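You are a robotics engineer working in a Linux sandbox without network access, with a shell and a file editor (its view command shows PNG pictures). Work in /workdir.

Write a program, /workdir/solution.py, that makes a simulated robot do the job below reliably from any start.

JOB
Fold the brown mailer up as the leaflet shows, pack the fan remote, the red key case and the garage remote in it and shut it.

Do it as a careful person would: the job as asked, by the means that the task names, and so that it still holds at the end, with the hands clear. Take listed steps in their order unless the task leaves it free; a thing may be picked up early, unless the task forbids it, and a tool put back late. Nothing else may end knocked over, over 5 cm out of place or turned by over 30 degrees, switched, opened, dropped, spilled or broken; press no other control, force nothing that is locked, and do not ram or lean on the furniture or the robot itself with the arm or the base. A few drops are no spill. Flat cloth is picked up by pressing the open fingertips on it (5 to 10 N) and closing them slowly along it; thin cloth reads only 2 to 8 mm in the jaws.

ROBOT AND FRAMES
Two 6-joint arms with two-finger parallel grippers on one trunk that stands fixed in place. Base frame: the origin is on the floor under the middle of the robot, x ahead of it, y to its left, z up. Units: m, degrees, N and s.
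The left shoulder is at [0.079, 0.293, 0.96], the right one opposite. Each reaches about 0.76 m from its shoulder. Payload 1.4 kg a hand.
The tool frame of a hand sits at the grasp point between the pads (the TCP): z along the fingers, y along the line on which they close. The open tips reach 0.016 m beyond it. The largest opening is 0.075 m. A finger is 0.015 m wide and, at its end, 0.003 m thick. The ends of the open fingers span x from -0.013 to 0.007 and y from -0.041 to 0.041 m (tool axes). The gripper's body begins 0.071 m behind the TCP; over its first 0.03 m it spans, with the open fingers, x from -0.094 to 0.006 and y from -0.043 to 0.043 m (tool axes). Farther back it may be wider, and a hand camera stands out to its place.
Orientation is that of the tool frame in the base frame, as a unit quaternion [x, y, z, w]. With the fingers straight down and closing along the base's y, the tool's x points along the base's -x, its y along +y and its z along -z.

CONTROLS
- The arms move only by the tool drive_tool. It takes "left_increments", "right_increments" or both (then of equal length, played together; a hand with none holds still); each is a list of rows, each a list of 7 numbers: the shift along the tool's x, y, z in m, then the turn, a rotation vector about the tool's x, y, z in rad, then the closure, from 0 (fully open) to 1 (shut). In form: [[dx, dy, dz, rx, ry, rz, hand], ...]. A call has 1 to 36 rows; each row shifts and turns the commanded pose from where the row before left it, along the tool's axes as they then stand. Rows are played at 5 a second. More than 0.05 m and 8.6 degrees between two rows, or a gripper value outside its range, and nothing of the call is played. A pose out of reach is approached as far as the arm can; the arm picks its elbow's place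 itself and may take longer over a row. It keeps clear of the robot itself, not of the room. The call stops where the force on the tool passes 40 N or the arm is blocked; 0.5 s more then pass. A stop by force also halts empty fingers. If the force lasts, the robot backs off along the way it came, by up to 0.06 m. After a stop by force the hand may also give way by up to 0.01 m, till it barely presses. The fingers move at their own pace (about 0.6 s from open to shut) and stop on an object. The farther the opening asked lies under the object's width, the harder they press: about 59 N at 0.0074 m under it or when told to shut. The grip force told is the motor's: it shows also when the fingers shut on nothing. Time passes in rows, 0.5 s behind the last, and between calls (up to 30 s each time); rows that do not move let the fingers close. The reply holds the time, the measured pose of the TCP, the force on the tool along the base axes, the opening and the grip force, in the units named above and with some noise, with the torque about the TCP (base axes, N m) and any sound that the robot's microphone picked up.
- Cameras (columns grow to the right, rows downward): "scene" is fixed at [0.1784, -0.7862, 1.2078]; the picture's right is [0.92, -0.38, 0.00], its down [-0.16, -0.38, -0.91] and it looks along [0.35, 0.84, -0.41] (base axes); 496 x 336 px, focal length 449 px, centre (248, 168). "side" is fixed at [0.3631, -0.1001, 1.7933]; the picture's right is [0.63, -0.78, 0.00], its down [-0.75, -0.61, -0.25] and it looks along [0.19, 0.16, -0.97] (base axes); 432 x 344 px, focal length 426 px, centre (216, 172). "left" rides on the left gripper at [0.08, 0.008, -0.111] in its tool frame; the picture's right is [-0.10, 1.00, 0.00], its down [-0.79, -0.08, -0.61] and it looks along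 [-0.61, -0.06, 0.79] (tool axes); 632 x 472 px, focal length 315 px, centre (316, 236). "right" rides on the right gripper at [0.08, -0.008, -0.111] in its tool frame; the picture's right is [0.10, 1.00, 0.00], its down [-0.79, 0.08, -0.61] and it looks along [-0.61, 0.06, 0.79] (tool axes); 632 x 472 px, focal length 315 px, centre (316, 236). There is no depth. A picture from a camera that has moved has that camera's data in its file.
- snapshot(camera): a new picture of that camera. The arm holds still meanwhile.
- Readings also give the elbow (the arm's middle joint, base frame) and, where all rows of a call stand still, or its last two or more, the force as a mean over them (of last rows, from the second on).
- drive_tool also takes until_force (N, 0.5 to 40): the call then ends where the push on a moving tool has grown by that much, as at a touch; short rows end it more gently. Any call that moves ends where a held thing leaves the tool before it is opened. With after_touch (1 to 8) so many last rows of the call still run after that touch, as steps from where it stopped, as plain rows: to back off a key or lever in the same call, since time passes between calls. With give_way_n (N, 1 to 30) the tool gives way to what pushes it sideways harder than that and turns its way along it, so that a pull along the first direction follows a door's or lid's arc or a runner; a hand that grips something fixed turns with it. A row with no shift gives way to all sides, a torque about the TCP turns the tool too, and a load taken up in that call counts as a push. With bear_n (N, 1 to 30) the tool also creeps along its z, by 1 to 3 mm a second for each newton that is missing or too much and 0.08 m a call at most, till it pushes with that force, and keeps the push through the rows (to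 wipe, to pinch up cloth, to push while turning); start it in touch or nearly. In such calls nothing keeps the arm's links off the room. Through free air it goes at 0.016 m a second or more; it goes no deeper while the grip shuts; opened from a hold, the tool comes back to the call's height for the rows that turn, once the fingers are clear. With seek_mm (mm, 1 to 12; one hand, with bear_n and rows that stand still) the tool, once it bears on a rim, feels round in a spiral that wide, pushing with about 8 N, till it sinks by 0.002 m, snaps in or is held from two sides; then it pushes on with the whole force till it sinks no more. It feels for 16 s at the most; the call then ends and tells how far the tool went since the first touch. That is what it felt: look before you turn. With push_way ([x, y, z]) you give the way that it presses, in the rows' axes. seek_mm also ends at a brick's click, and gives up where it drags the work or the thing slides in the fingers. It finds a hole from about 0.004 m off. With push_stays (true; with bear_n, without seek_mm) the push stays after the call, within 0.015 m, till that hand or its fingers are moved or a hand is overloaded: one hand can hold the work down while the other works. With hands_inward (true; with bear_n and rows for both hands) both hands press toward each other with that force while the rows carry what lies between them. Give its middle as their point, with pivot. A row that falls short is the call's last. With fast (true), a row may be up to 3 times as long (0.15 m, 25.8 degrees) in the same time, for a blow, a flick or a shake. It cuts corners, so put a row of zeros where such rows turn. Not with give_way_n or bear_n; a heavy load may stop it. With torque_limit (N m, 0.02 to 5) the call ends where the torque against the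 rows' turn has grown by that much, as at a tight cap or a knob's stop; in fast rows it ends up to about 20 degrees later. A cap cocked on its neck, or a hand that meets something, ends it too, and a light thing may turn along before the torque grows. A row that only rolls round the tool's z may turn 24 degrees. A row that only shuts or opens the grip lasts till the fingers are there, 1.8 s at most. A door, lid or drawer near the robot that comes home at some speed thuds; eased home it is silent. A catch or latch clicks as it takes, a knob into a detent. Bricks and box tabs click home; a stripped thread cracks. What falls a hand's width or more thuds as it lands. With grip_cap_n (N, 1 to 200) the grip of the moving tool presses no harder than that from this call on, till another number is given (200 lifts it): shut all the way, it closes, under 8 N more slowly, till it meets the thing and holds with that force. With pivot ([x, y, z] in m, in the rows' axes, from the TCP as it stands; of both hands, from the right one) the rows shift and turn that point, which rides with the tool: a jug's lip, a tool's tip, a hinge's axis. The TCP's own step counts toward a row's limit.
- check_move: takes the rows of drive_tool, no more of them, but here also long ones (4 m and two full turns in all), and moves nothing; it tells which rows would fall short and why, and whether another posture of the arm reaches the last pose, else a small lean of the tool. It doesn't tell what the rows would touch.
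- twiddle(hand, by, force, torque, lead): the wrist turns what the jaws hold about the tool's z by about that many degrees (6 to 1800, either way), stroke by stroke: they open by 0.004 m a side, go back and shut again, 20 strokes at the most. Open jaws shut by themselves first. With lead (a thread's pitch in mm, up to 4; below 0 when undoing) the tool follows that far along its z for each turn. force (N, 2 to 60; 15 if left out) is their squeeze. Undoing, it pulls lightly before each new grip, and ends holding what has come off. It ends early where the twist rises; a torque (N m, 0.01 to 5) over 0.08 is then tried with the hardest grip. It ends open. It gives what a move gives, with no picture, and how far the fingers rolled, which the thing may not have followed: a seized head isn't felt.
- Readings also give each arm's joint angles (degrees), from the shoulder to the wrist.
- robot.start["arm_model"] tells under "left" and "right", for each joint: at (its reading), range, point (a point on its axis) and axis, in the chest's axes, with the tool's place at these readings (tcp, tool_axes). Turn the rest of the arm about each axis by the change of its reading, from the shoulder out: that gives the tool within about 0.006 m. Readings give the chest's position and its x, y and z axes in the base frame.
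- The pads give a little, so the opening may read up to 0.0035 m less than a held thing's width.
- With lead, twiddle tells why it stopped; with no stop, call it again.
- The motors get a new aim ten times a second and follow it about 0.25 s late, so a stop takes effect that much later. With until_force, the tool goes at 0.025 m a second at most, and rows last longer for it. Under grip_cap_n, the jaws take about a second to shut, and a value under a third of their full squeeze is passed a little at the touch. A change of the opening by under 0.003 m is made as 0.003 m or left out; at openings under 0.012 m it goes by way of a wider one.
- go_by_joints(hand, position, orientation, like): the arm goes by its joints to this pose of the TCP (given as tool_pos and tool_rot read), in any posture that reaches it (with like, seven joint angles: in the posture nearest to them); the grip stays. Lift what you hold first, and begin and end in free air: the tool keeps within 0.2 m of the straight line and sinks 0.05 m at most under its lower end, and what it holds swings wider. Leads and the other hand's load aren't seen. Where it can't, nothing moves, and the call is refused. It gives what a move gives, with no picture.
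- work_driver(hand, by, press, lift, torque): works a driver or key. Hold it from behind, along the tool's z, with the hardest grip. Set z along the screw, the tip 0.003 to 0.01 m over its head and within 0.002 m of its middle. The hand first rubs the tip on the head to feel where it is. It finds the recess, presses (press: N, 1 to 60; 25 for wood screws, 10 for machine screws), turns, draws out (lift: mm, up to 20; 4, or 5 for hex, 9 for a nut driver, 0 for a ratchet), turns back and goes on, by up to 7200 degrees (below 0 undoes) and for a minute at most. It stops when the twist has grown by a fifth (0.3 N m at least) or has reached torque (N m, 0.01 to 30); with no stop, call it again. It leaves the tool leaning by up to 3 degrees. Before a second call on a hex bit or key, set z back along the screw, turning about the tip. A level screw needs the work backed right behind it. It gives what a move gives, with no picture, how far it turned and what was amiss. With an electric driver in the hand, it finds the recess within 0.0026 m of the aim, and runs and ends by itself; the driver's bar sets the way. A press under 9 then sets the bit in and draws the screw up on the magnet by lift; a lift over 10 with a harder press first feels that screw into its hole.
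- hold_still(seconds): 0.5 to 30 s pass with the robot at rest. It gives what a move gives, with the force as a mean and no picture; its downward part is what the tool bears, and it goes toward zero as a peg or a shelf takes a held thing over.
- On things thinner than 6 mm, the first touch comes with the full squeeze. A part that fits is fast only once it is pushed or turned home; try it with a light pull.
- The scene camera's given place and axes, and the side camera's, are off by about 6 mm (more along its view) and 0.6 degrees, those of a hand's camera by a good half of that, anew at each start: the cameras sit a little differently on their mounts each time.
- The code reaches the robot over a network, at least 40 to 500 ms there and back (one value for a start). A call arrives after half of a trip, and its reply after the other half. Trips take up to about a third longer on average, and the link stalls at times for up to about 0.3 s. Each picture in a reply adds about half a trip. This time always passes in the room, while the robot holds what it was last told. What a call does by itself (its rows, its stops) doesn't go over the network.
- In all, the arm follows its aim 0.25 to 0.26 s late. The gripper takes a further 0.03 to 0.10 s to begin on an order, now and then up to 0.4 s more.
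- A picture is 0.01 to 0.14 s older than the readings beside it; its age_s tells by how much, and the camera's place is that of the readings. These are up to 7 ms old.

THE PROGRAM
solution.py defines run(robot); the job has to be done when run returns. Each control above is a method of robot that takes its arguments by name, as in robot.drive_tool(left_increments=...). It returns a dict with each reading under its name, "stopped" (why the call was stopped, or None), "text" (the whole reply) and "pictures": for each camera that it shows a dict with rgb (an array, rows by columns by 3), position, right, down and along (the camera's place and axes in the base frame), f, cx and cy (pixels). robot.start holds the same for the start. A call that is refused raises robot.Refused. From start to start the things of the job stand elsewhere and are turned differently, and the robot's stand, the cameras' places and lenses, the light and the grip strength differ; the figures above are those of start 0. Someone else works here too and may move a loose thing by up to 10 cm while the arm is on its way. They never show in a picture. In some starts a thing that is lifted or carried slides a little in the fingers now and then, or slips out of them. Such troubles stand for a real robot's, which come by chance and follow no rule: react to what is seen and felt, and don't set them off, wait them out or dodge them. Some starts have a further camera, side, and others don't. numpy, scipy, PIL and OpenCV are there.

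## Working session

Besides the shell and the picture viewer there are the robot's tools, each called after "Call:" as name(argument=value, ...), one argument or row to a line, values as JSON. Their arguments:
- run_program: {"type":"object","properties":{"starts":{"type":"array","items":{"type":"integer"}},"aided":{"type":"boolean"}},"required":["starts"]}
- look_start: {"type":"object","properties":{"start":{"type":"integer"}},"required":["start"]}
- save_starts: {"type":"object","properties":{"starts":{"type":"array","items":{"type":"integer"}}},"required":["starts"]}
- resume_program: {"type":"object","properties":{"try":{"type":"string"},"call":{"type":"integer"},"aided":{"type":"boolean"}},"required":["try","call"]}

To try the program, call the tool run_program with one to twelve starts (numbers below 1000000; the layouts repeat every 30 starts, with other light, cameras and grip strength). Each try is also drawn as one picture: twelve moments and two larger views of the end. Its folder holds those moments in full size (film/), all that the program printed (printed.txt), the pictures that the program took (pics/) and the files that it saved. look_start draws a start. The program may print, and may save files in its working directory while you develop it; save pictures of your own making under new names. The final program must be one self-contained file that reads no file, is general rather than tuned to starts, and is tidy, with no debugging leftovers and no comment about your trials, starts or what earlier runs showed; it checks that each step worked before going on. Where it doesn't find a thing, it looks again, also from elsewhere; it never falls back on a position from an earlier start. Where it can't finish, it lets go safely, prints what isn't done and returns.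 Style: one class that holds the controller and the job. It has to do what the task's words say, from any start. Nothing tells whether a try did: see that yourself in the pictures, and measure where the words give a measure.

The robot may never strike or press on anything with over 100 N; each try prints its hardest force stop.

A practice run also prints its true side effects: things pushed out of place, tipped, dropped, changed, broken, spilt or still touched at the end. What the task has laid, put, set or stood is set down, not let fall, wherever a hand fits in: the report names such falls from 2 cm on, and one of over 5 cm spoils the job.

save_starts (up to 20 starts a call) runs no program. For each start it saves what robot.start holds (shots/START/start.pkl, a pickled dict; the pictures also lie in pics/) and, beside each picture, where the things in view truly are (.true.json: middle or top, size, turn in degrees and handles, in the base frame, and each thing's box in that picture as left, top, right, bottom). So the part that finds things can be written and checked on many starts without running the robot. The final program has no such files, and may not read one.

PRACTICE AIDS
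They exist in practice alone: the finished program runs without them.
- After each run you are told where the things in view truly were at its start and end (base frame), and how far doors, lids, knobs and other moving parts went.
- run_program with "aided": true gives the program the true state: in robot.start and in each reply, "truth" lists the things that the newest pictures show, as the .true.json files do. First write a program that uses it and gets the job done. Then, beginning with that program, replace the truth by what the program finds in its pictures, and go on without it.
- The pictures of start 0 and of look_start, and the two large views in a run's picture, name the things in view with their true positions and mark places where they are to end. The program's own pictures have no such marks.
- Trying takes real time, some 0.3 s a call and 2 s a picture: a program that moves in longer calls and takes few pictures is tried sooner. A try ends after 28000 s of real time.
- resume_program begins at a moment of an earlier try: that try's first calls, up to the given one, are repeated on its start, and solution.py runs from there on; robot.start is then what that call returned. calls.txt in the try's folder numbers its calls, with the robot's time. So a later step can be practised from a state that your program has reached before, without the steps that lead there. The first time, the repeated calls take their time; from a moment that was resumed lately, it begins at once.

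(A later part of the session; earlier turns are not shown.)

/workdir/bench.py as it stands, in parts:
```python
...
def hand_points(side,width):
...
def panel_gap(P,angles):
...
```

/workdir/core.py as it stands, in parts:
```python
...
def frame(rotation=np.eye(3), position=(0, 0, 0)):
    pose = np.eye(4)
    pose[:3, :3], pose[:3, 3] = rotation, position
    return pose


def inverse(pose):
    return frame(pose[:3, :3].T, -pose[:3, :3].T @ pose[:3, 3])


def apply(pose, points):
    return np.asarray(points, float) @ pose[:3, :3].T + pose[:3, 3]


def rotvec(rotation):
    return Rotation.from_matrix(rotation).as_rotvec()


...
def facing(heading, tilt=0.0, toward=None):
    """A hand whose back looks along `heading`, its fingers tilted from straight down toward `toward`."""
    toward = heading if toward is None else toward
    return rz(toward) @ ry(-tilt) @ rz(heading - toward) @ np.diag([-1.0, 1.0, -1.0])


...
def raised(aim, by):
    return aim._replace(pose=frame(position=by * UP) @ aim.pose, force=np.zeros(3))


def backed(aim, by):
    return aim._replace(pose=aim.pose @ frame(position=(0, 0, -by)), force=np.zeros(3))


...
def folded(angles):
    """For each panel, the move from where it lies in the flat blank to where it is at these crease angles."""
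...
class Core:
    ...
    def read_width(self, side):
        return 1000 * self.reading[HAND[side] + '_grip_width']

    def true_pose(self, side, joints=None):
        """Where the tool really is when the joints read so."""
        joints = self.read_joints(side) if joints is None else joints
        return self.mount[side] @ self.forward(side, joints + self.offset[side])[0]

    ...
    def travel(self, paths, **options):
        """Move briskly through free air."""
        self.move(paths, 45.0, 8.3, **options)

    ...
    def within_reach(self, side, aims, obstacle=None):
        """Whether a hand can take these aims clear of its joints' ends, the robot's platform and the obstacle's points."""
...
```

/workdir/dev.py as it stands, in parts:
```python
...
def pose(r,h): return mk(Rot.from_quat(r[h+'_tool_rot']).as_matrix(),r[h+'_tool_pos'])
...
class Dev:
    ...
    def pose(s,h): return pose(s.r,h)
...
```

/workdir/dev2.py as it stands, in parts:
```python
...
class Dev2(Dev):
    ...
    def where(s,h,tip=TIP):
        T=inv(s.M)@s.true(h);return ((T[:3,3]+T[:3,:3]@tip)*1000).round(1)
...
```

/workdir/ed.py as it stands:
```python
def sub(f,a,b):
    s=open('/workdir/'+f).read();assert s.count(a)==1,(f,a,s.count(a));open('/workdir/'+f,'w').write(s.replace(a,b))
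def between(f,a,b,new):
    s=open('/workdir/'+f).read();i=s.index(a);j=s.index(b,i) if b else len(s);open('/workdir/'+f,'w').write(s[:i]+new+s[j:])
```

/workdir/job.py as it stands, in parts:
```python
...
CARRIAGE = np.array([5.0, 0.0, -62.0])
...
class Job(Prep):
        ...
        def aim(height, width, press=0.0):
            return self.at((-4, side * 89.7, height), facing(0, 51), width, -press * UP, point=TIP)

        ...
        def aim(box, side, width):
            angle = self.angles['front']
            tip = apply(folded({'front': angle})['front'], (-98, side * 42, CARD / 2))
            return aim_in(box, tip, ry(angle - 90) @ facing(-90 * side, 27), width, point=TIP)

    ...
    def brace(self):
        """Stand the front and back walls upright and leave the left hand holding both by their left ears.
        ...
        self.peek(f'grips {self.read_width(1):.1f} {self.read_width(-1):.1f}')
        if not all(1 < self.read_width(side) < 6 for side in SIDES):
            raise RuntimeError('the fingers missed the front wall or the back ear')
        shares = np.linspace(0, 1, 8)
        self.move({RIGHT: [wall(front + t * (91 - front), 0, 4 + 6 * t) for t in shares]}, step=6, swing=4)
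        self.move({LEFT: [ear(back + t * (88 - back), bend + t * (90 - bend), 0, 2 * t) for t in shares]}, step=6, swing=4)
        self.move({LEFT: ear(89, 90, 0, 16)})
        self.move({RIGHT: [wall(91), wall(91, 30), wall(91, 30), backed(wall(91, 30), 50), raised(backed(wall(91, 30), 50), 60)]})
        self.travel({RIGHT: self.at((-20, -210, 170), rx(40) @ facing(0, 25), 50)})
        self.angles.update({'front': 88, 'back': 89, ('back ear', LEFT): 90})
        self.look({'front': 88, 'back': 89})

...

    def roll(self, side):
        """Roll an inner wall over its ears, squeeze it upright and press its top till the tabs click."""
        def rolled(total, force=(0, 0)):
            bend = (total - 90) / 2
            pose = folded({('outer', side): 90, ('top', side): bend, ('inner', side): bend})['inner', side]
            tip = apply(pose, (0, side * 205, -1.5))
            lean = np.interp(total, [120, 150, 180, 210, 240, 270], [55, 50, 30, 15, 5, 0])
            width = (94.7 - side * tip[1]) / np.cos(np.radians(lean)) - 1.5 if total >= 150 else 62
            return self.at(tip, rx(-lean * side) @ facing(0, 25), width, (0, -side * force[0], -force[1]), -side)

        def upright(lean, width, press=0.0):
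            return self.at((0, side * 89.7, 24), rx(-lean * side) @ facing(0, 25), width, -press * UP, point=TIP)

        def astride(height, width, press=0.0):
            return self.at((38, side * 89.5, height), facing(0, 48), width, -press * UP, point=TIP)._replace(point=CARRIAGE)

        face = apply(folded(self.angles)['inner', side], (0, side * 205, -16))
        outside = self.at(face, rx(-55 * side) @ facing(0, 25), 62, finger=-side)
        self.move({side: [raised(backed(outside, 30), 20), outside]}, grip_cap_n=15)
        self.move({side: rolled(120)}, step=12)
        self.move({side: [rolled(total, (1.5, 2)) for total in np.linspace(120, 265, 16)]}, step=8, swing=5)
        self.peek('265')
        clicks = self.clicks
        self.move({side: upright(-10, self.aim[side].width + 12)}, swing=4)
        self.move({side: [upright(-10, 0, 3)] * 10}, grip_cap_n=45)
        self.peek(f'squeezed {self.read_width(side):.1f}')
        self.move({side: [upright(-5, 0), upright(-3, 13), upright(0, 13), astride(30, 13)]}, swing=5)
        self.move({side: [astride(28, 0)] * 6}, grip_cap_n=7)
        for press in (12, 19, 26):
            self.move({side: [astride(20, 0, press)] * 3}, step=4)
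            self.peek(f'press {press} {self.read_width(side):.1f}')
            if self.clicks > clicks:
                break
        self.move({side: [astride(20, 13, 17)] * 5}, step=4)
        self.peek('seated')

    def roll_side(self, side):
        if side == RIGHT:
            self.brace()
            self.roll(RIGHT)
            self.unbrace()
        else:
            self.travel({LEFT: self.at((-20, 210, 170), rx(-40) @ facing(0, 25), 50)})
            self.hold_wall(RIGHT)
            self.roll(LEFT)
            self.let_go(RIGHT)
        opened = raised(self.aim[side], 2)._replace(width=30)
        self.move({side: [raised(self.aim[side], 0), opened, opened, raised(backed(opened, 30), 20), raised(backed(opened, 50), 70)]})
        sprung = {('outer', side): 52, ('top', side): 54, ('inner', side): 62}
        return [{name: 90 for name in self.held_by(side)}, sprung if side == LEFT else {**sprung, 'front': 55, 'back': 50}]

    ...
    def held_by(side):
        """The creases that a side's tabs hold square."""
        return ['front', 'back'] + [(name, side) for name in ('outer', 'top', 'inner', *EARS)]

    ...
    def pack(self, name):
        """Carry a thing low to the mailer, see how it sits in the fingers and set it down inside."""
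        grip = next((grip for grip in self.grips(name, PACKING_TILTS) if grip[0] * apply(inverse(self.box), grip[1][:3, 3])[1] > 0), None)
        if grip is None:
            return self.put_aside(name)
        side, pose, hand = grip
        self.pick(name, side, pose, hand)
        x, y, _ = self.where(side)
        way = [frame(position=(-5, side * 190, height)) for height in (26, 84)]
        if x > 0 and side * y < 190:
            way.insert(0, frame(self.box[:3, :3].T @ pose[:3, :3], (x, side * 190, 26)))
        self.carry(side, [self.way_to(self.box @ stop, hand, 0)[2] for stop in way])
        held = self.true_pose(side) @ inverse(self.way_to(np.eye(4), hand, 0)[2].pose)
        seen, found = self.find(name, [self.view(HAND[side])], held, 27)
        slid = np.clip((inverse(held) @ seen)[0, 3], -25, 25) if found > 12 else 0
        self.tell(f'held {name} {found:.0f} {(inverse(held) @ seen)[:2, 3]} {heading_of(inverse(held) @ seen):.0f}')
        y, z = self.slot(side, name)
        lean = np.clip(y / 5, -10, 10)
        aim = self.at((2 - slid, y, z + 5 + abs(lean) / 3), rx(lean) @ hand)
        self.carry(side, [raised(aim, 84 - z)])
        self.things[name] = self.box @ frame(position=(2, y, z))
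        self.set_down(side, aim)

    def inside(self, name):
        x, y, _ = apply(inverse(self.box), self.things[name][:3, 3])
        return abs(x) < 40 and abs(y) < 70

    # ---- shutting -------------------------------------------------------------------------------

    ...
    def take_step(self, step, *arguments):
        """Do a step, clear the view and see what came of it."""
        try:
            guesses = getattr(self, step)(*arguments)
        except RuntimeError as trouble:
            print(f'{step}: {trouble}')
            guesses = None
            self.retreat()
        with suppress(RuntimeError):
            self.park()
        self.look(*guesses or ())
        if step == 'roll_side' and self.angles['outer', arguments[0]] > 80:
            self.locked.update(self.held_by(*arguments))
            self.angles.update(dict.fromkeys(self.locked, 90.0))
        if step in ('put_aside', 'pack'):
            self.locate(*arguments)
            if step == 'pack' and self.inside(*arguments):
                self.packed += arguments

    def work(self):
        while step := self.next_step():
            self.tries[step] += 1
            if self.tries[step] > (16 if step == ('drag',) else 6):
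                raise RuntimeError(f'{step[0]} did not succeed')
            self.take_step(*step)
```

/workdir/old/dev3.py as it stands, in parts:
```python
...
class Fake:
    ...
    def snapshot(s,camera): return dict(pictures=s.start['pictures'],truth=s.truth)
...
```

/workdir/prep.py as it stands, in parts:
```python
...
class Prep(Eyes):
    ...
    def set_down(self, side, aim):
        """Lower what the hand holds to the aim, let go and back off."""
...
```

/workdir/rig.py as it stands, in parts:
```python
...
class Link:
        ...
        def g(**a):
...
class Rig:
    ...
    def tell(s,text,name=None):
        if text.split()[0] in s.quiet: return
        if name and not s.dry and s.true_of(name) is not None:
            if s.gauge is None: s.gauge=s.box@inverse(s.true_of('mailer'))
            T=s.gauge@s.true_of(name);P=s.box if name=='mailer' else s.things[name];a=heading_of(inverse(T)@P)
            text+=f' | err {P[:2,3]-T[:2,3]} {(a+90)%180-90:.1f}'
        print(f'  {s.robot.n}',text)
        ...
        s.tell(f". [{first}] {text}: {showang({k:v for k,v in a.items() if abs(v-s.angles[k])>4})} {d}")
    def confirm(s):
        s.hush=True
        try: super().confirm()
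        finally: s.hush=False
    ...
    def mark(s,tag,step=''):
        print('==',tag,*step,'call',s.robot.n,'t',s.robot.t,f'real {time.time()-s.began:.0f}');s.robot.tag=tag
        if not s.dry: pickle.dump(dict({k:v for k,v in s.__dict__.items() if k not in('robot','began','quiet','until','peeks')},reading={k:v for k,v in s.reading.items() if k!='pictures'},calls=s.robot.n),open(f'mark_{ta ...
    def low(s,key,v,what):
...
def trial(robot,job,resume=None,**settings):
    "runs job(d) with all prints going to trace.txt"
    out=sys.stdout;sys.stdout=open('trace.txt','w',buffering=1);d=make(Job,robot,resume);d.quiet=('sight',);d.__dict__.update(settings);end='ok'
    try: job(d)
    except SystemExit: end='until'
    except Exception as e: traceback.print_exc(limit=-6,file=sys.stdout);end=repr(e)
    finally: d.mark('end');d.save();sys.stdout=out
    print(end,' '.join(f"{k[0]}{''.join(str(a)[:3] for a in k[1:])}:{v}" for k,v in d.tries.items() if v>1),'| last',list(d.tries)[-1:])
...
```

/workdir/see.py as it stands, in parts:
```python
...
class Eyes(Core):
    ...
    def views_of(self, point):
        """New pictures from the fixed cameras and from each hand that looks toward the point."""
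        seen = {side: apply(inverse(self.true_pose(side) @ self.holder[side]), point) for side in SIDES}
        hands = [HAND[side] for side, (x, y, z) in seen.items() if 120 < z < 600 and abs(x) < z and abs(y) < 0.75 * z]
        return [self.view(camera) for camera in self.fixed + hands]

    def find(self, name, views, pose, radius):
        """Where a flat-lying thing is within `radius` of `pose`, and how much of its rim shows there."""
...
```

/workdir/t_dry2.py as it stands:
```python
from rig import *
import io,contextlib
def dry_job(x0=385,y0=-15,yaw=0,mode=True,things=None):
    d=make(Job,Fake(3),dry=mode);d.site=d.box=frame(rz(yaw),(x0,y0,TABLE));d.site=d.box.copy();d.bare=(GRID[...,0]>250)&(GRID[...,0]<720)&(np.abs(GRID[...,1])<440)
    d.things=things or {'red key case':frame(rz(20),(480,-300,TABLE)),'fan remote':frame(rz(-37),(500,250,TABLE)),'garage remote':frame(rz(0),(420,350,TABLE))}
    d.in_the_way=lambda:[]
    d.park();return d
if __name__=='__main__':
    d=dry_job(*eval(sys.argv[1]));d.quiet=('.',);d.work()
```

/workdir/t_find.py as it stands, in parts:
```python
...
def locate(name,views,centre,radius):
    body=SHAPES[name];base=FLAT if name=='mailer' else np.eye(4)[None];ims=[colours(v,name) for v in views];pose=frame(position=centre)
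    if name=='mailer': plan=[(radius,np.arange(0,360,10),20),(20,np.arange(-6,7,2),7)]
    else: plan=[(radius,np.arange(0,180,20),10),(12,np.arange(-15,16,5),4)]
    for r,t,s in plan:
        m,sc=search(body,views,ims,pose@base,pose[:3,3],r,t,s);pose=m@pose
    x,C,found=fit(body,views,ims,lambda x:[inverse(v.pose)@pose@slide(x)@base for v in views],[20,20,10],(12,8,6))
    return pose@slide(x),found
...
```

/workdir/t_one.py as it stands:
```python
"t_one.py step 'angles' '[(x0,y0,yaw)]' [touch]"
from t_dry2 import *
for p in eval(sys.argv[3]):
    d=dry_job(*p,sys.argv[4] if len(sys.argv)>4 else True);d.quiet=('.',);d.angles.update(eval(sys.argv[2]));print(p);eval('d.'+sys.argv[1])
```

```bash
cd /workdir && cat runs/079_start23/trace.txt
```

```text
  397 . [0] start: RT82 RI98 d[-2.  0.] -1 tilt 0
  405 . [2] 4 [ -5.  -86.   64.6]: FW88 BW88 RT82 RI97 d[-2.  0.] -1 tilt 0
  408 . [4] 8 [ -4.7 -86.3  63.8]: FW88 BW88 RT82 RI97 d[-2.  0.] -1 tilt 0
  411 . [6] 12 [ -5.4 -86.5  62.3]: FW88 BW88 RT92 RI89 d[-2.  0.] -1 tilt 0
  414 . [8] 18 [ -5.6 -87.   61.6]: FW88 BW88 RT94 RI86 d[-2.  0.] -1 tilt 0
  417 . [10] 26 [-10.5 -88.4  56.3]: FW88 BW88 RT94 RI86 d[-2.  0.] -1 tilt 0
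  422 . [14] off: FW88 BW88 RT93 RI86 d[-2.  0.] -1 tilt 0
== end call 422 t 629.1 real 25
```

```bash
cd /workdir; cat > solution.py <<'E'
import sys; sys.path.insert(0,'/workdir')
from rig import *
def job(self):
    old=self.peek
    def peek(text,look=True):
        print('   keys',[k for k in self.reading if not k.startswith(('left_','right_','chest'))])
        if text.startswith(('squeezed','265')): self.mark(text.split()[0])
        if text.startswith(('press','seated')):
            self.tell(text+f' {self.where(RIGHT)}')
        else: old(text)
    self.peek=peek
    sv=self.mark
    def mark(*a):
        p=self.__dict__.pop('peek');m=self.__dict__.pop('mark');sv(*a);self.peek=p;self.mark=m
    self.mark=mark
    self.brace();self.roll(RIGHT);old('end');print(self.robot.snapshot(camera='scene').keys(),self.robot.snapshot(camera='right')['text'])
def run(robot): trial(robot,job,('076_start23','16'),peeks=1)
E
```

```text
(no output)
```

Call:
resume_program(
  try="076_start23",
  call=351,
  aided=true,
)

```text
start 23: the program ran to its end; ended at 594 s after 33 calls; force stops 1, the hardest at 61 N; side effects: parcel left front ear is still touched; parcel right side is still touched; parcel right inner is still touched; picture: runs/080_start23/film.png
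truly, at the start (base frame, m): brown mailer middle [0.328, -0.022, 0.741], turned -85.0 degrees; fan remote middle [0.474, 0.376, 0.748], turned -97.0 degrees; brown mailer inside top [0.332, -0.021, 0.743], turned -85.0 degrees; red key case middle [0.285, -0.339, 0.748], turned -145.0 degrees; garage remote middle [0.281, 0.281, 0.748], turned 52.0 degrees; brown mailer front wall middle [0.238, -0.03, 0.741], turned to 0.0 degrees (shut 90.0, open 0.0); brown mailer left inner wall middle [0.311, 0.172, 0.741], turned to 0.0 degrees (shut 90.0, open 0.0); brown mailer right front ear middle [0.249, -0.145, 0.741], turned to -0.0 degrees (shut 90.0, open 0.0); brown mailer left wall top middle [0.314, 0.138, 0.741], turned to 0.0 degrees (shut 90.0, open 0.0); brown mailer right outer wall middle [0.339, -0.146, 0.741], turned to -0.0 degrees (shut 90.0, open 0.0); brown mailer left outer wall middle [0.317, 0.103, 0.741], turned to -0.0 degrees (shut 90.0, open 0.0); brown mailer right wall top middle [0.342, -0.181, 0.741], turned to 0.0 degrees (shut 90.0, open 0.0); brown mailer left back ear middle [0.406, 0.102, 0.741], turned to 0.0 degrees (shut 90.0, open 0.0); brown mailer left front ear middle [0.229, 0.086, 0.741], turned to -0.0 degrees (shut 90.0, open 0.0); brown mailer right inner wall middle [0.345, -0.215, 0.741], turned to 0.0 degrees (shut 90.0, open 0.0); brown mailer back wall middle [0.418, -0.014, 0.741], turned to -0.0 degrees (shut 90.0, open 0.0)
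truly, at the end (base frame, m): brown mailer middle [0.394, 0.008, 0.744], turned -85.0 degrees; fan remote middle [0.474, 0.376, 0.748], turned -97.0 degrees; brown mailer inside top [0.398, 0.009, 0.745], turned -85.0 degrees; red key case middle [0.285, -0.339, 0.748], turned -145.0 degrees; garage remote middle [0.281, 0.281, 0.748], turned 52.0 degrees; brown mailer right outer wall middle [0.4, -0.085, 0.775], turned to 90.0 degrees (shut 90.0, open 0.0); brown mailer right inner wall middle [0.399, -0.077, 0.779], turned to 114.0 degrees (shut 90.0, open 0.0); brown mailer left back ear middle [0.42, 0.103, 0.777], turned to 85.4 degrees (shut 90.0, open 0.0); brown mailer right front ear middle [0.363, -0.084, 0.776], turned to 89.7 degrees (shut 90.0, open 0.0); brown mailer right wall top middle [0.399, -0.081, 0.808], turned to 62.6 degrees (shut 90.0, open 0.0); brown mailer left outer wall middle [0.384, 0.133, 0.744], turned to 0.4 degrees (shut 90.0, open 0.0); brown mailer left front ear middle [0.347, 0.101, 0.776], turned to 77.2 degrees (shut 90.0, open 0.0); brown mailer left wall top middle [0.381, 0.168, 0.744], turned to 0.2 degrees (shut 90.0, open 0.0); brown mailer left lid wing middle [0.451, 0.119, 0.866], turned to 0.2 degrees (shut 90.0, open 0.0); brown mailer back wall middle [0.454, 0.013, 0.777], turned to 85.2 degrees (shut 90.0, open 0.0); brown mailer front wall middle [0.33, 0.003, 0.772], turned to 82.3 degrees (shut 90.0, open 0.0)
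truly, parts that move: brown mailer front wall turns from 90 (shut) to 0 (open) degrees: 0 at the start, 0 to 106.6 on the way, 82.3 at the end; brown mailer left inner wall turns from 90 (shut) to 0 (open) degrees: 0 at the start, 0 to 0.2 on the way, 0.1 at the end; brown mailer right front ear turns from 90 (shut) to 0 (open) degrees: -0 at the start, -0 to 156.7 on the way, 89.7 at the end; brown mailer left wall top turns from 90 (shut) to 0 (open) degrees: 0 at the start, 0 to 0.4 on the way, 0.2 at the end; brown mailer right outer wall turns from 90 (shut) to 0 (open) degrees: -0 at the start, -3.5 to 103.4 on the way, 90 at the end; brown mailer left outer wall turns from 90 (shut) to 0 (open) degrees: -0 at the start, -0 to 1 on the way, 0.4 at the end; brown mailer right wall top turns from 90 (shut) to 0 (open) degrees: 0 at the start, -0.7 to 65.9 on the way, 62.6 at the end; brown mailer left back ear turns from 90 (shut) to 0 (open) degrees: 0 at the start, 0 to 142.2 on the way, 85.4 at the end
RuntimeError('stopped in row 4 (right hand): the force on the tool passed its limit at 61 N (the readings are from after the stop); the commanded pose is now the measured one') drag:2 lift_back:3 raise_back:3 lift_front:2 | last [('roll_side', -1)]
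```

```bash
cd /workdir && cut -c1-300 runs/080_start23/trace.txt
```

```text
  WARN 352 STOOD -3 right
  WARN 357 STOOD -1 right
   keys ['stopped', 'text', 't', "left joints allow a turn about the tool's z of", "right joints allow a turn about the tool's z of", 'truth', 'pictures']
  362 . [4] grips 2.3 2.7:  d[-1.  2.] 0 tilt 0
  371 [5] t569 q378 [379.   5.] -1 *FW90 *BW89 LFE81 LBE89 RI20 | err [ 1.3 -0.8] 0.2
   keys ['stopped', 'text', 't', "right joints allow a turn about the tool's z of", 'truth', 'pictures']
== 265 call 374 t 579.3 real 67
  375 . [9] 265: LBE86 RBE90 RO90 RT66 RI100 d[5. 4.] 4 tilt 0
   keys ['stopped', 'text', 't', "right joints allow a turn about the tool's z of", 'truth', 'pictures']
== squeezed call 377 t 583.2 real 76
  378 . [10] squeezed 13.7: LBE87 RBE90 RO90 RT64 RI116 d[5. 4.] 4 tilt 0
   keys ['stopped', 'text', 't', "right joints allow a turn about the tool's z of", 'truth', 'pictures']
  381 press 12 9.0 [-33.5 -91.8  68.8]
   keys ['stopped', 'text', 't', "right joints allow a turn about the tool's z of", 'truth', 'pictures']
  382 press 19 9.2 [-35.5 -93.7  65.2]
   keys ['stopped', 'text', 't', "right joints allow a turn about the tool's z of", 'truth', 'pictures']
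  383 press 26 9.2 [-37.  -95.9  64.2]
  STOP 384 stopped in row 4 (right hand): the force on the tool passed its limit at 61 N (the readings are from after the stop); the commande
Traceback (most recent call last):
  File "/workdir/rig.py", line 108, in trial
    try: job(d)
         ~~~^^^
  File "solution.py", line 16, in job
    self.brace();self.roll(RIGHT);old('end');print(self.robot.snapshot(camera='scene').keys(),self.robot.snapshot(camera='right')['text'])
                 ~~~~~~~~~^^^^^^^
  File "/workdir/job.py", line 274, in roll
    self.move({side: [astride(20, 13, 17)] * 5}, step=4)
    ~~~~~~~~~^^^^^^^^^^^^^^^^^^^^^^^^^^^^^^^^^^^^^^^^^^^
  File "/workdir/core.py", line 285, in move
    raise RuntimeError(self.reading['stopped'])
RuntimeError: stopped in row 4 (right hand): the force on the tool passed its limit at 61 N (the readings are from after the stop); the commanded pose is now the measured one
== end call 384 t 593.7 real 100
```

```bash
cd /workdir; python3 - <<'E'
from ed import *
sub('rig.py',"    def confirm(s):","""    fine=0
    def move(s,paths,step=25.0,swing=6.5,**kw):
        if not s.fine or len(paths)>1: return super().move(paths,step,swing,**kw)
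        (h,aims),=paths.items();aims=aims if isinstance(aims,list) else [aims];same=all(a is aims[0] for a in aims);n=len(aims) if same else 1 if len(aims)<6 else s.fine
        for i in range(0,len(aims),n):
            super().move({h:aims[i:i+n]},step,swing,**kw);s.peek(s.hands(h))
    def hands(s,h):
        R=s.box[:3,:3].T;e=lambda h:(R@(apply(s.true_pose(h),TIP)-apply(s.aim[h].pose,TIP))).round()
        return f"{HAND[h][0]} tip{s.where(h,TIP).round()} e{e(h)} r{np.degrees(R@rotvec(s.true_pose(h)[:3,:3]@s.aim[h].pose[:3,:3].T)).round()} F{(R@s.reading[HAND[h]+'_force']).round()} w{s.read_width(h):.1f} other{e(-h)}".replace('. ',' ').replace('.]',']').replace('  ',' ')
    def confirm(s):""")
sub('rig.py',"'until','peeks')","'until','peeks','fine')")
E
cat > solution.py <<'E'
import sys; sys.path.insert(0,'/workdir')
from rig import *
def job(self):
    self.brace();self.mark('braced');self.fine=3;self.roll(RIGHT)
def run(robot): trial(robot,job,('076_start23','16'),peeks=2)
E
```

```text
(no output)
```

Call:
resume_program(
  try="076_start23",
  call=351,
  aided=true,
)

```text
start 23: the program ran to its end; ended at 606 s after 88 calls; force stops 0; side effects: parcel left back ear is still touched; parcel right side is still touched; parcel left front ear is still touched; parcel right roll is still touched; picture: runs/081_start23/film.png
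truly, at the start (base frame, m): brown mailer middle [0.328, -0.022, 0.741], turned -85.0 degrees; fan remote middle [0.474, 0.376, 0.748], turned -97.0 degrees; brown mailer inside top [0.332, -0.021, 0.743], turned -85.0 degrees; red key case middle [0.285, -0.339, 0.748], turned -145.0 degrees; garage remote middle [0.281, 0.281, 0.748], turned 52.0 degrees; brown mailer front wall middle [0.238, -0.03, 0.741], turned to 0.0 degrees (shut 90.0, open 0.0); brown mailer left inner wall middle [0.311, 0.172, 0.741], turned to 0.0 degrees (shut 90.0, open 0.0); brown mailer right front ear middle [0.249, -0.145, 0.741], turned to -0.0 degrees (shut 90.0, open 0.0); brown mailer left wall top middle [0.314, 0.138, 0.741], turned to 0.0 degrees (shut 90.0, open 0.0); brown mailer right outer wall middle [0.339, -0.146, 0.741], turned to -0.0 degrees (shut 90.0, open 0.0); brown mailer left outer wall middle [0.317, 0.103, 0.741], turned to -0.0 degrees (shut 90.0, open 0.0); brown mailer right wall top middle [0.342, -0.181, 0.741], turned to 0.0 degrees (shut 90.0, open 0.0); brown mailer left back ear middle [0.406, 0.102, 0.741], turned to 0.0 degrees (shut 90.0, open 0.0); brown mailer left front ear middle [0.229, 0.086, 0.741], turned to -0.0 degrees (shut 90.0, open 0.0); brown mailer right inner wall middle [0.345, -0.215, 0.741], turned to 0.0 degrees (shut 90.0, open 0.0); brown mailer back wall middle [0.418, -0.014, 0.741], turned to -0.0 degrees (shut 90.0, open 0.0)
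truly, at the end (base frame, m): brown mailer middle [0.389, 0.005, 0.741], turned -86.0 degrees; fan remote middle [0.474, 0.376, 0.748], turned -97.0 degrees; brown mailer inside top [0.393, 0.005, 0.743], turned -86.0 degrees; red key case middle [0.285, -0.339, 0.748], turned -145.0 degrees; garage remote middle [0.281, 0.281, 0.748], turned 52.0 degrees; brown mailer right inner wall middle [0.395, -0.082, 0.774], turned to 95.9 degrees (shut 90.0, open 0.0); brown mailer right outer wall middle [0.395, -0.088, 0.773], turned to 89.8 degrees (shut 90.0, open 0.0); brown mailer left back ear middle [0.417, 0.1, 0.773], turned to 84.7 degrees (shut 90.0, open 0.0); brown mailer right front ear middle [0.362, -0.087, 0.772], turned to 89.6 degrees (shut 90.0, open 0.0); brown mailer right wall top middle [0.395, -0.085, 0.805], turned to 84.5 degrees (shut 90.0, open 0.0); brown mailer left outer wall middle [0.38, 0.13, 0.742], turned to 0.4 degrees (shut 90.0, open 0.0); brown mailer left front ear middle [0.348, 0.098, 0.772], turned to 77.0 degrees (shut 90.0, open 0.0); brown mailer left wall top middle [0.378, 0.165, 0.742], turned to 0.2 degrees (shut 90.0, open 0.0); brown mailer left lid wing middle [0.445, 0.115, 0.863], turned to 0.2 degrees (shut 90.0, open 0.0); brown mailer back wall middle [0.449, 0.009, 0.773], turned to 87.6 degrees (shut 90.0, open 0.0); brown mailer front wall middle [0.329, 0.001, 0.773], turned to 88.9 degrees (shut 90.0, open 0.0)
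truly, parts that move: brown mailer front wall turns from 90 (shut) to 0 (open) degrees: 0 at the start, 0 to 90.2 on the way, 88.9 at the end; brown mailer left inner wall turns from 90 (shut) to 0 (open) degrees: 0 at the start, 0 to 0.1 on the way, 0.1 at the end; brown mailer right front ear turns from 90 (shut) to 0 (open) degrees: -0 at the start, -0 to 91.8 on the way, 89.6 at the end; brown mailer left wall top turns from 90 (shut) to 0 (open) degrees: 0 at the start, 0 to 0.2 on the way, 0.2 at the end; brown mailer right outer wall turns from 90 (shut) to 0 (open) degrees: -0 at the start, -0 to 90.4 on the way, 89.8 at the end; brown mailer left outer wall turns from 90 (shut) to 0 (open) degrees: -0 at the start, -0 to 0.4 on the way, 0.4 at the end; brown mailer right wall top turns from 90 (shut) to 0 (open) degrees: 0 at the start, -0.1 to 90.4 on the way, 84.5 at the end; brown mailer left back ear turns from 90 (shut) to 0 (open) degrees: 0 at the start, 0 to 88.8 on the way, 84.7 at the end
ok drag:2 lift_back:3 raise_back:3 lift_front:2 | last [('roll_side', -1)]
```

```bash
cd /workdir && cut -c1-300 runs/081_start23/trace.txt
```

```text
  WARN 352 STOOD -3 right
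  WARN 357 STOOD -1 right
  363 . [4] grips 2.3 2.7:  d[-1.  1.] 0 tilt 0
  372 [6] t570 q381 [379.   5.] -1 *FW90 *BW88 LFE81 LBE88 RI20 | err [ 1.5 -0.4] 0.3
== braced call 372 t 569.6 real 51
  375 . [10] r tip[ -10 -205 103] e[-2 -2 -3] r[-0 1 -0] F[ 2 -1 2] w62.2 other[-4 2 -6]:  d[-2.  0.] -0 tilt 0
  378 . [12] r tip[  3 -180  68] e[-2 0 -2] r[0 1 0] F[-3 -0 2] w62.2 other[-4 2 -6]:  d[-2.  0.] -0 tilt 0
  381 . [14] r tip[ 5 -95 82] e[-0 -2 -2] r[-0 0 -0] F[-1 -3 -1] w62.2 other[-4 2 -6]: RBE90 RO90 d[-2.  0.] -0 tilt 0
  384 . [16] r tip[ 4 -84 74] e[-1 -2 -3] r[-0 0 0] F[-3 -2 3] w62.2 other[-4 2 -6]: RBE90 RO90 RT12 RI37 d[-2.  0.] -0 tilt 0
  387 . [18] r tip[ 6 -75 62] e[ 1 -2 -2] r[-0 0 0] F[-1 -2 -1] w58.0 other[-4 2 -6]: RBE90 RO90 RT29 RI49 d[-2.  0.] -0 tilt 0
  390 . [20] r tip[ 7 -72 52] e[ 2 1 -0] r[-0 -0 1] F[-1 -3 3] w48.9 other[-4 2 -6]: RBE90 RO90 RT48 RI56 d[-2.  0.] -0 tilt 0
  393 . [22] r tip[ 8 -75 41] e[3 1 3] r[ 0 -1 1] F[-1 -3 3] w38.0 other[-4 2 -6]: RO90 RT66 RI64 d[-2.  0.] -0 tilt 0
  396 . [24] r tip[ 8 -82 29] e[3 3 1] r[ 0 -0 0] F[-3 -4 2] w24.6 other[-4 2 -6]: RO90 RT89 RI74 d[-2.  0.] -0 tilt 0
  399 . [26] r tip[ 8 -84 29] e[3 4 3] r[ 1 -1 0] F[-1 -3 4] w19.1 other[-4 2 -6]: RO90 RT89 RI75 d[-2.  0.] -0 tilt 0
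  401 . [28] 265: RO90 RT89 RI75 d[-2.  0.] -0 tilt 0
  404 . [30] r tip[ 9 -85 27] e[9 5 3] r[ 1 -2 -1] F[-2 -3 2] w25.8 other[-4 2 -6]: RO90 RT90 RI72 d[-2.  0.] -0 tilt 0
  407 . [32] r tip[ 8 -90 28] e[ 8 -1 4] r[ 1 -1 -1] F[-1 -6 8] w12.8 other[-3 3 -6]: RO90 RT71 RI109 d[-2.  1.] 1 tilt 0
  409 . [34] squeezed 12.8: RO90 RT71 RI109 d[-2.  1.] 1 tilt 0
  412 . [36] r tip[ 9 -89 30] e[9 1 6] r[ 1 -1 -1] F[2 0 2] w9.0 other[-3 3 -6]: RO90 RT60 RI120 d[-1.  1.] 1 tilt 0
  415 . [38] r tip[ 8 -89 27] e[8 1 3] r[ 0 -1 -1] F[3 2 1] w13.2 other[-3 3 -6]: RO90 RT69 RI106 d[-1.  1.] 1 tilt 0
  418 . [40] r tip[ 7 -88 26] e[7 1 2] r[ 1 -1 -0] F[3 2 1] w13.2 other[-3 3 -6]: RO90 RT70 RI105 d[-1.  1.] 1 tilt 0
  421 . [42] r tip[ 28 -92 21] e[-10 -2 -9] r[-1 2 1] F[-1 -0 2] w13.4 other[-3 4 -6]: LBE85 RO90 RT70 RI106 d[ 6. -2.] 5 tilt 0
  424 . [44] r tip[ 29 -93 21] e[-9 -4 -7] r[-2 2 1] F[-2 -1 4] w9.9 other[-3 4 -6]: LBE85 RO90 RT70 RI110 d[ 6. -2.] 5 tilt 0
  427 . [46] r tip[ 29 -95 17] e[-9 -6 -3] r[-2 1 1] F[-3 -1 19] w9.9 other[-3 4 -6]: LBE85 RO90 RT78 RI102 d[ 6. -2.] 5 tilt 0
  429 . [48] press 12 9.9: LBE85 RO90 RT79 RI102 d[ 6. -2.] 5 tilt 0
  ! 430 heard: click, click
  432 . [50] r tip[ 28 -97 16] e[-10 -7 -4] r[-3 1 1] F[-3 -2 26] w9.9 other[-3 4 -6]: LBE85 RO90 RT80 RI100 d[ 6. -2.] 5 tilt 0
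  434 . [52] press 19 9.9: LBE85 RO90 RT81 RI100 d[ 6. -2.] 5 tilt 0
  437 . [54] r tip[ 29 -95 17] e[-9 -5 -3] r[-2 1 1] F[-4 -1 23] w13.0 other[-3 4 -6]: LBE85 RO90 RT84 RI96 d[ 6. -2.] 5 tilt 0
  439 . [56] seated: LBE85 RO90 RT84 RI96 d[ 6. -2.] 5 tilt 0
== end call 439 t 605.7 real 135
```

```bash
cd /workdir; python3 - <<'E'
from ed import *
between('job.py','    def roll(self','    def roll_side','''    def roll(self, side):
        """Roll an inner wall over its ears, squeeze it upright and press on its top with the jaws' root."""
        def hand(lean):
            return rx(-lean * side) @ facing(0, 42)

        def rolled(total, force=(0, 0)):
            bend = (total - 90) / 2
            pose = folded({('outer', side): 90, ('top', side): bend, ('inner', side): bend})['inner', side]
            tip = apply(pose, (22, side * 205, -1.5))
            lean = np.interp(total, [120, 150, 180, 210, 240, 270], [55, 50, 30, 15, 5, 0])
            width = (94.7 - side * tip[1]) / np.cos(np.radians(lean)) - 1.5 if total >= 150 else 62
            return self.at(tip, hand(lean), width, (0, -side * force[0], -force[1]), -side)

        def astride(height, width, press=0.0, lean=0.0):
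            return self.at((29, side * 89.7, height), hand(lean), width, -press * UP, point=TIP)._replace(point=CARRIAGE)

        face = apply(folded(self.angles)['inner', side], (22, side * 205, -16))
        outside = self.at(face, hand(55), 62, finger=-side)
        self.move({side: [raised(backed(outside, 30), 20), outside]}, grip_cap_n=15)
        self.move({side: rolled(120)}, step=12)
        self.move({side: [rolled(total, (1.5, 2)) for total in np.linspace(120, 265, 16)]}, step=8, swing=5)
        self.peek('265')
        clicks = self.clicks
        self.move({side: astride(25, self.aim[side].width + 12, lean=-10)}, swing=4)
        self.move({side: [astride(25, 0, 2, -10)] * 10}, grip_cap_n=45)
        self.peek(f'squeezed {self.read_width(side):.1f}')
        self.move({side: [astride(25, 0, lean=-5), astride(25, 13, lean=-3), astride(23, 13)]}, swing=5)
        self.move({side: [astride(20, 0)] * 6}, grip_cap_n=7)
        for press in (13, 20, 26):
            self.move({side: [astride(15, 0, press)] * 4}, step=4)
            self.tell(f'press {press} {self.hands(side)}')
            if self.clicks > clicks:
                break
        self.move({side: [astride(15, 15, 14)] * 5}, step=4)
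        self.peek('seated')

''')
sub('job.py',"rx(40) @ facing(0, 25)","rx(40) @ facing(0, 35)")
sub('job.py',"rx(-40) @ facing(0, 25)","rx(-40) @ facing(0, 35)")
E
A="{'back':50,'front':55,('back ear',1):85,('back ear',-1):85,('front ear',1):85,('front ear',-1):85,('outer',-1):55,('inner',-1):20}"
python3 t_one.py "roll_side(-1)" "$A" "[(398,-15,0),(385,-15,0),(428,-15,0),(379,5,-1),(372,-30,-7)]" | cut -c1-200 | grep -v press
A="{'back':90,'front':90,('outer',1):55,('inner',1):20}"
python3 t_one.py "roll_side(1)" "$A" "[(398,-15,0),(385,-15,0),(428,-15,0),(379,5,-1),(372,-30,-7)]" | cut -c1-200 | grep -v press
```

```text
(398, -15, 0)
(385, -15, 0)
(428, -15, 0)
(379, 5, -1)
  WARN 2 STOOD -1 right
(372, -30, -7)
  WARN 2 STOOD -8 right
  WARN 3 STOOD -7 right
  WARN 4 STOOD -1 right
  WARN 5 STOOD -2 right
  WARN 10 STOOD -4 right
  WARN 19 STOOD -15 right
  WARN 20 STOOD -14 right
(398, -15, 0)
(385, -15, 0)
  WARN 5 STOOD -1 right
(428, -15, 0)
(379, 5, -1)
  WARN 5 STOOD -7 right
(372, -30, -7)
  WARN 3 STOOD -3 right
  WARN 5 STOOD -21 right
  WARN 9 HANDS -9 ('w2', 'w2')
  WARN 10 HANDS -7 ('w2', 'w2')
  WARN 17 STOOD -18 right
  WARN 18 STOOD -3 right
```

```bash
cd /workdir && python3 - <<'E'
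from ed import *
sub('job.py',"""        self.set_down(side, aim)

    def inside""","""        self.set_down(side, aim)
        self.travel({side: self.at((25, y / 2, 125), facing(-50 * side, -5), OPEN)})
        self.things[name], found = self.find(name, self.views_of(self.things[name][:3, 3]), self.things[name], 18)
        self.tell(f'inbox {name} {found:.0f}', name)
        self.packed.append(name)

    def inside""")
sub('job.py',"""        if step in ('put_aside', 'pack'):
            self.locate(*arguments)
            if step == 'pack' and self.inside(*arguments):
                self.packed += arguments
""","""        if step in ('put_aside', 'pack') and arguments[0] not in self.packed:
            self.locate(*arguments)
            if step == 'pack' and self.inside(*arguments):
                self.packed += arguments
""")
E
python3 - <<'E'
from t_dry2 import *
d=dry_job(398,-15,0);ang={n:90 for s in SIDES for n in d.held_by(s)}
for x0 in (380,400,430):
  d.box=frame(position=(x0,-15,TABLE))
  for pos,h,t in [((25,25,125),-50,-5),((0,0,120),-90,-10),((-10,-50,110),-90,0),((-10,-60,110),-90,-10),((-20,0,110),0,15),((-40,0,100),0,0),((-15,-40,100),-80,0)]:
    a=d.at(pos,facing(h,t),OPEN);P,N=hand_points(1,OPEN);P=apply(inverse(d.box)@a.pose,P);g=panel_gap(P,ang)
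    C=inverse(d.box)@a.pose@d.holder[1];X=apply(inverse(C),[(0,y,10) for y in(-50,0,50)])
    print(x0,pos,h,t,round(min(v.min() for v in g.values())),d.within_reach(1,[a]),C[:3,3].round(),(315*X[:,:2]/X[:,2:]).round().tolist())
E
```

```text
380 (25, 25, 125) -50 -5 -1 False [-16.  86. 259.] [[-71.0, -37.0], [-42.0, -84.0], [-7.0, -139.0]]
380 (0, 0, 120) -90 -10 -1 False [  8.  64. 260.] [[8.0, -18.0], [3.0, -75.0], [-3.0, -144.0]]
380 (-10, -50, 110) -90 0 4 True [ -2.  32. 237.] [[14.0, -102.0], [8.0, -180.0], [1.0, -286.0]]
380 (-10, -60, 110) -90 -10 4 False [ -2.   4. 250.] [[15.0, -86.0], [10.0, -160.0], [3.0, -252.0]]
380 (-20, 0, 110) 0 15 7 True [-127.    8.  213.] [[-71.0, -111.0], [-1.0, -118.0], [69.0, -125.0]]
380 (-40, 0, 100) 0 0 7 True [-122.    8.  227.] [[-58.0, -40.0], [5.0, -46.0], [70.0, -51.0]]
380 (-15, -40, 100) -80 0 1 True [-21.  42. 227.] [[20.0, -81.0], [29.0, -156.0], [41.0, -258.0]]
400 (25, 25, 125) -50 -5 -1 False [-16.  86. 259.] [[-71.0, -37.0], [-42.0, -84.0], [-7.0, -139.0]]
400 (0, 0, 120) -90 -10 -1 False [  8.  64. 260.] [[8.0, -18.0], [3.0, -75.0], [-3.0, -144.0]]
400 (-10, -50, 110) -90 0 4 False [ -2.  32. 237.] [[14.0, -102.0], [8.0, -180.0], [1.0, -286.0]]
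400 (-10, -60, 110) -90 -10 4 False [ -2.   4. 250.] [[15.0, -86.0], [10.0, -160.0], [3.0, -252.0]]
400 (-20, 0, 110) 0 15 7 True [-127.    8.  213.] [[-71.0, -111.0], [-1.0, -118.0], [69.0, -125.0]]
400 (-40, 0, 100) 0 0 7 True [-122.    8.  227.] [[-58.0, -40.0], [5.0, -46.0], [70.0, -51.0]]
400 (-15, -40, 100) -80 0 1 False [-21.  42. 227.] [[20.0, -81.0], [29.0, -156.0], [41.0, -258.0]]
430 (25, 25, 125) -50 -5 -1 False [-16.  86. 259.] [[-71.0, -37.0], [-42.0, -84.0], [-7.0, -139.0]]
430 (0, 0, 120) -90 -10 -1 False [  8.  64. 260.] [[8.0, -18.0], [3.0, -75.0], [-3.0, -144.0]]
430 (-10, -50, 110) -90 0 4 False [ -2.  32. 237.] [[14.0, -102.0], [8.0, -180.0], [1.0, -286.0]]
430 (-10, -60, 110) -90 -10 4 False [ -2.   4. 250.] [[15.0, -86.0], [10.0, -160.0], [3.0, -252.0]]
430 (-20, 0, 110) 0 15 7 True [-127.    8.  213.] [[-71.0, -111.0], [-1.0, -118.0], [69.0, -125.0]]
430 (-40, 0, 100) 0 0 7 True [-122.    8.  227.] [[-58.0, -40.0], [5.0, -46.0], [70.0, -51.0]]
430 (-15, -40, 100) -80 0 1 False [-21.  42. 227.] [[20.0, -81.0], [29.0, -156.0], [41.0, -258.0]]
```

```bash
cd /workdir && python3 - <<'E'
from ed import *
sub('job.py',"self.at((25, y / 2, 125), facing(-50 * side, -5), OPEN)","self.at((-45, y / 2 + 15 * side, 110), facing(0, 10), OPEN)")
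E
cat > solution.py <<'E'
import sys; sys.path.insert(0,'/workdir')
from rig import *
def run(robot): trial(robot,lambda d:d.work(),('076_start23','16'),peeks=2)
E
```

```text
(no output)
```

Call:
resume_program(
  try="076_start23",
  call=351,
  aided=true,
)

```text
start 23: the program ran to its end; ended at 775 s after 198 calls; force stops 0; side effects: none; picture: runs/082_start23/film.png
truly, at the start (base frame, m): brown mailer middle [0.328, -0.022, 0.741], turned -85.0 degrees; fan remote middle [0.474, 0.376, 0.748], turned -97.0 degrees; brown mailer inside top [0.332, -0.021, 0.743], turned -85.0 degrees; red key case middle [0.285, -0.339, 0.748], turned -145.0 degrees; garage remote middle [0.281, 0.281, 0.748], turned 52.0 degrees; brown mailer front wall middle [0.238, -0.03, 0.741], turned to 0.0 degrees (shut 90.0, open 0.0); brown mailer left inner wall middle [0.311, 0.172, 0.741], turned to 0.0 degrees (shut 90.0, open 0.0); brown mailer right front ear middle [0.249, -0.145, 0.741], turned to -0.0 degrees (shut 90.0, open 0.0); brown mailer left wall top middle [0.314, 0.138, 0.741], turned to 0.0 degrees (shut 90.0, open 0.0); brown mailer right outer wall middle [0.339, -0.146, 0.741], turned to -0.0 degrees (shut 90.0, open 0.0); brown mailer left outer wall middle [0.317, 0.103, 0.741], turned to -0.0 degrees (shut 90.0, open 0.0); brown mailer right wall top middle [0.342, -0.181, 0.741], turned to 0.0 degrees (shut 90.0, open 0.0); brown mailer left back ear middle [0.406, 0.102, 0.741], turned to 0.0 degrees (shut 90.0, open 0.0); brown mailer left front ear middle [0.229, 0.086, 0.741], turned to -0.0 degrees (shut 90.0, open 0.0); brown mailer right inner wall middle [0.345, -0.215, 0.741], turned to 0.0 degrees (shut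 90.0, open 0.0); brown mailer back wall middle [0.418, -0.014, 0.741], turned to -0.0 degrees (shut 90.0, open 0.0)
truly, at the end (base frame, m): brown mailer middle [0.339, -0.023, 0.742], turned -86.0 degrees; fan remote middle [0.474, 0.376, 0.748], turned -97.0 degrees; brown mailer inside top [0.343, -0.023, 0.743], turned -86.0 degrees; red key case middle [0.285, -0.339, 0.748], turned -145.0 degrees; garage remote middle [0.281, 0.281, 0.748], turned 52.0 degrees; brown mailer right wall top middle [0.347, -0.149, 0.798], turned to 34.8 degrees (shut 90.0, open 0.0); brown mailer right inner wall middle [0.345, -0.119, 0.809], turned to 74.2 degrees (shut 90.0, open 0.0); brown mailer right outer wall middle [0.346, -0.133, 0.768], turned to 57.8 degrees (shut 90.0, open 0.0); brown mailer right front ear middle [0.295, -0.113, 0.78], turned to 96.8 degrees (shut 90.0, open 0.0); brown mailer left inner wall middle [0.327, 0.171, 0.742], turned to 0.4 degrees (shut 90.0, open 0.0); brown mailer left wall top middle [0.329, 0.137, 0.742], turned to 0.5 degrees (shut 90.0, open 0.0); brown mailer right back ear middle [0.412, -0.111, 0.781], turned to 83.9 degrees (shut 90.0, open 0.0); brown mailer left front ear middle [0.283, 0.07, 0.78], turned to 77.3 degrees (shut 90.0, open 0.0); brown mailer left back ear middle [0.401, 0.075, 0.781], turned to 82.4 degrees (shut 90.0, open 0.0); brown mailer left outer wall middle [0.332, 0.102, 0.742], turned to 0.1 degrees (shut 90.0, open 0.0); brown mailer right lid wing middle [0.5, -0.118, 0.817], turned to 5.5 degrees (shut 90.0, open 0.0)
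truly, parts that move: brown mailer front wall turns from 90 (shut) to 0 (open) degrees: 0 at the start, 0 to 89.9 on the way, 61.7 at the end; brown mailer left inner wall turns from 90 (shut) to 0 (open) degrees: 0 at the start, 0 to 0.4 on the way, 0.4 at the end; brown mailer right front ear turns from 90 (shut) to 0 (open) degrees: -0 at the start, -0 to 165.6 on the way, 96.8 at the end; brown mailer left wall top turns from 90 (shut) to 0 (open) degrees: 0 at the start, 0 to 0.5 on the way, 0.5 at the end; brown mailer right outer wall turns from 90 (shut) to 0 (open) degrees: -0 at the start, -0 to 90.5 on the way, 57.8 at the end; brown mailer left outer wall turns from 90 (shut) to 0 (open) degrees: -0 at the start, -0 to 1.3 on the way, 0.1 at the end; brown mailer right wall top turns from 90 (shut) to 0 (open) degrees: 0 at the start, -0.1 to 36.4 on the way, 34.8 at the end; brown mailer left back ear turns from 90 (shut) to 0 (open) degrees: 0 at the start, 0 to 89.1 on the way, 82.4 at the end
RuntimeError('shift did not succeed') drag:2 lift_back:3 raise_back:3 lift_front:2 roll_side-1:2 shift:7 raise_side1:2 roll_side1:3 | last [('roll_side', 1)]
```

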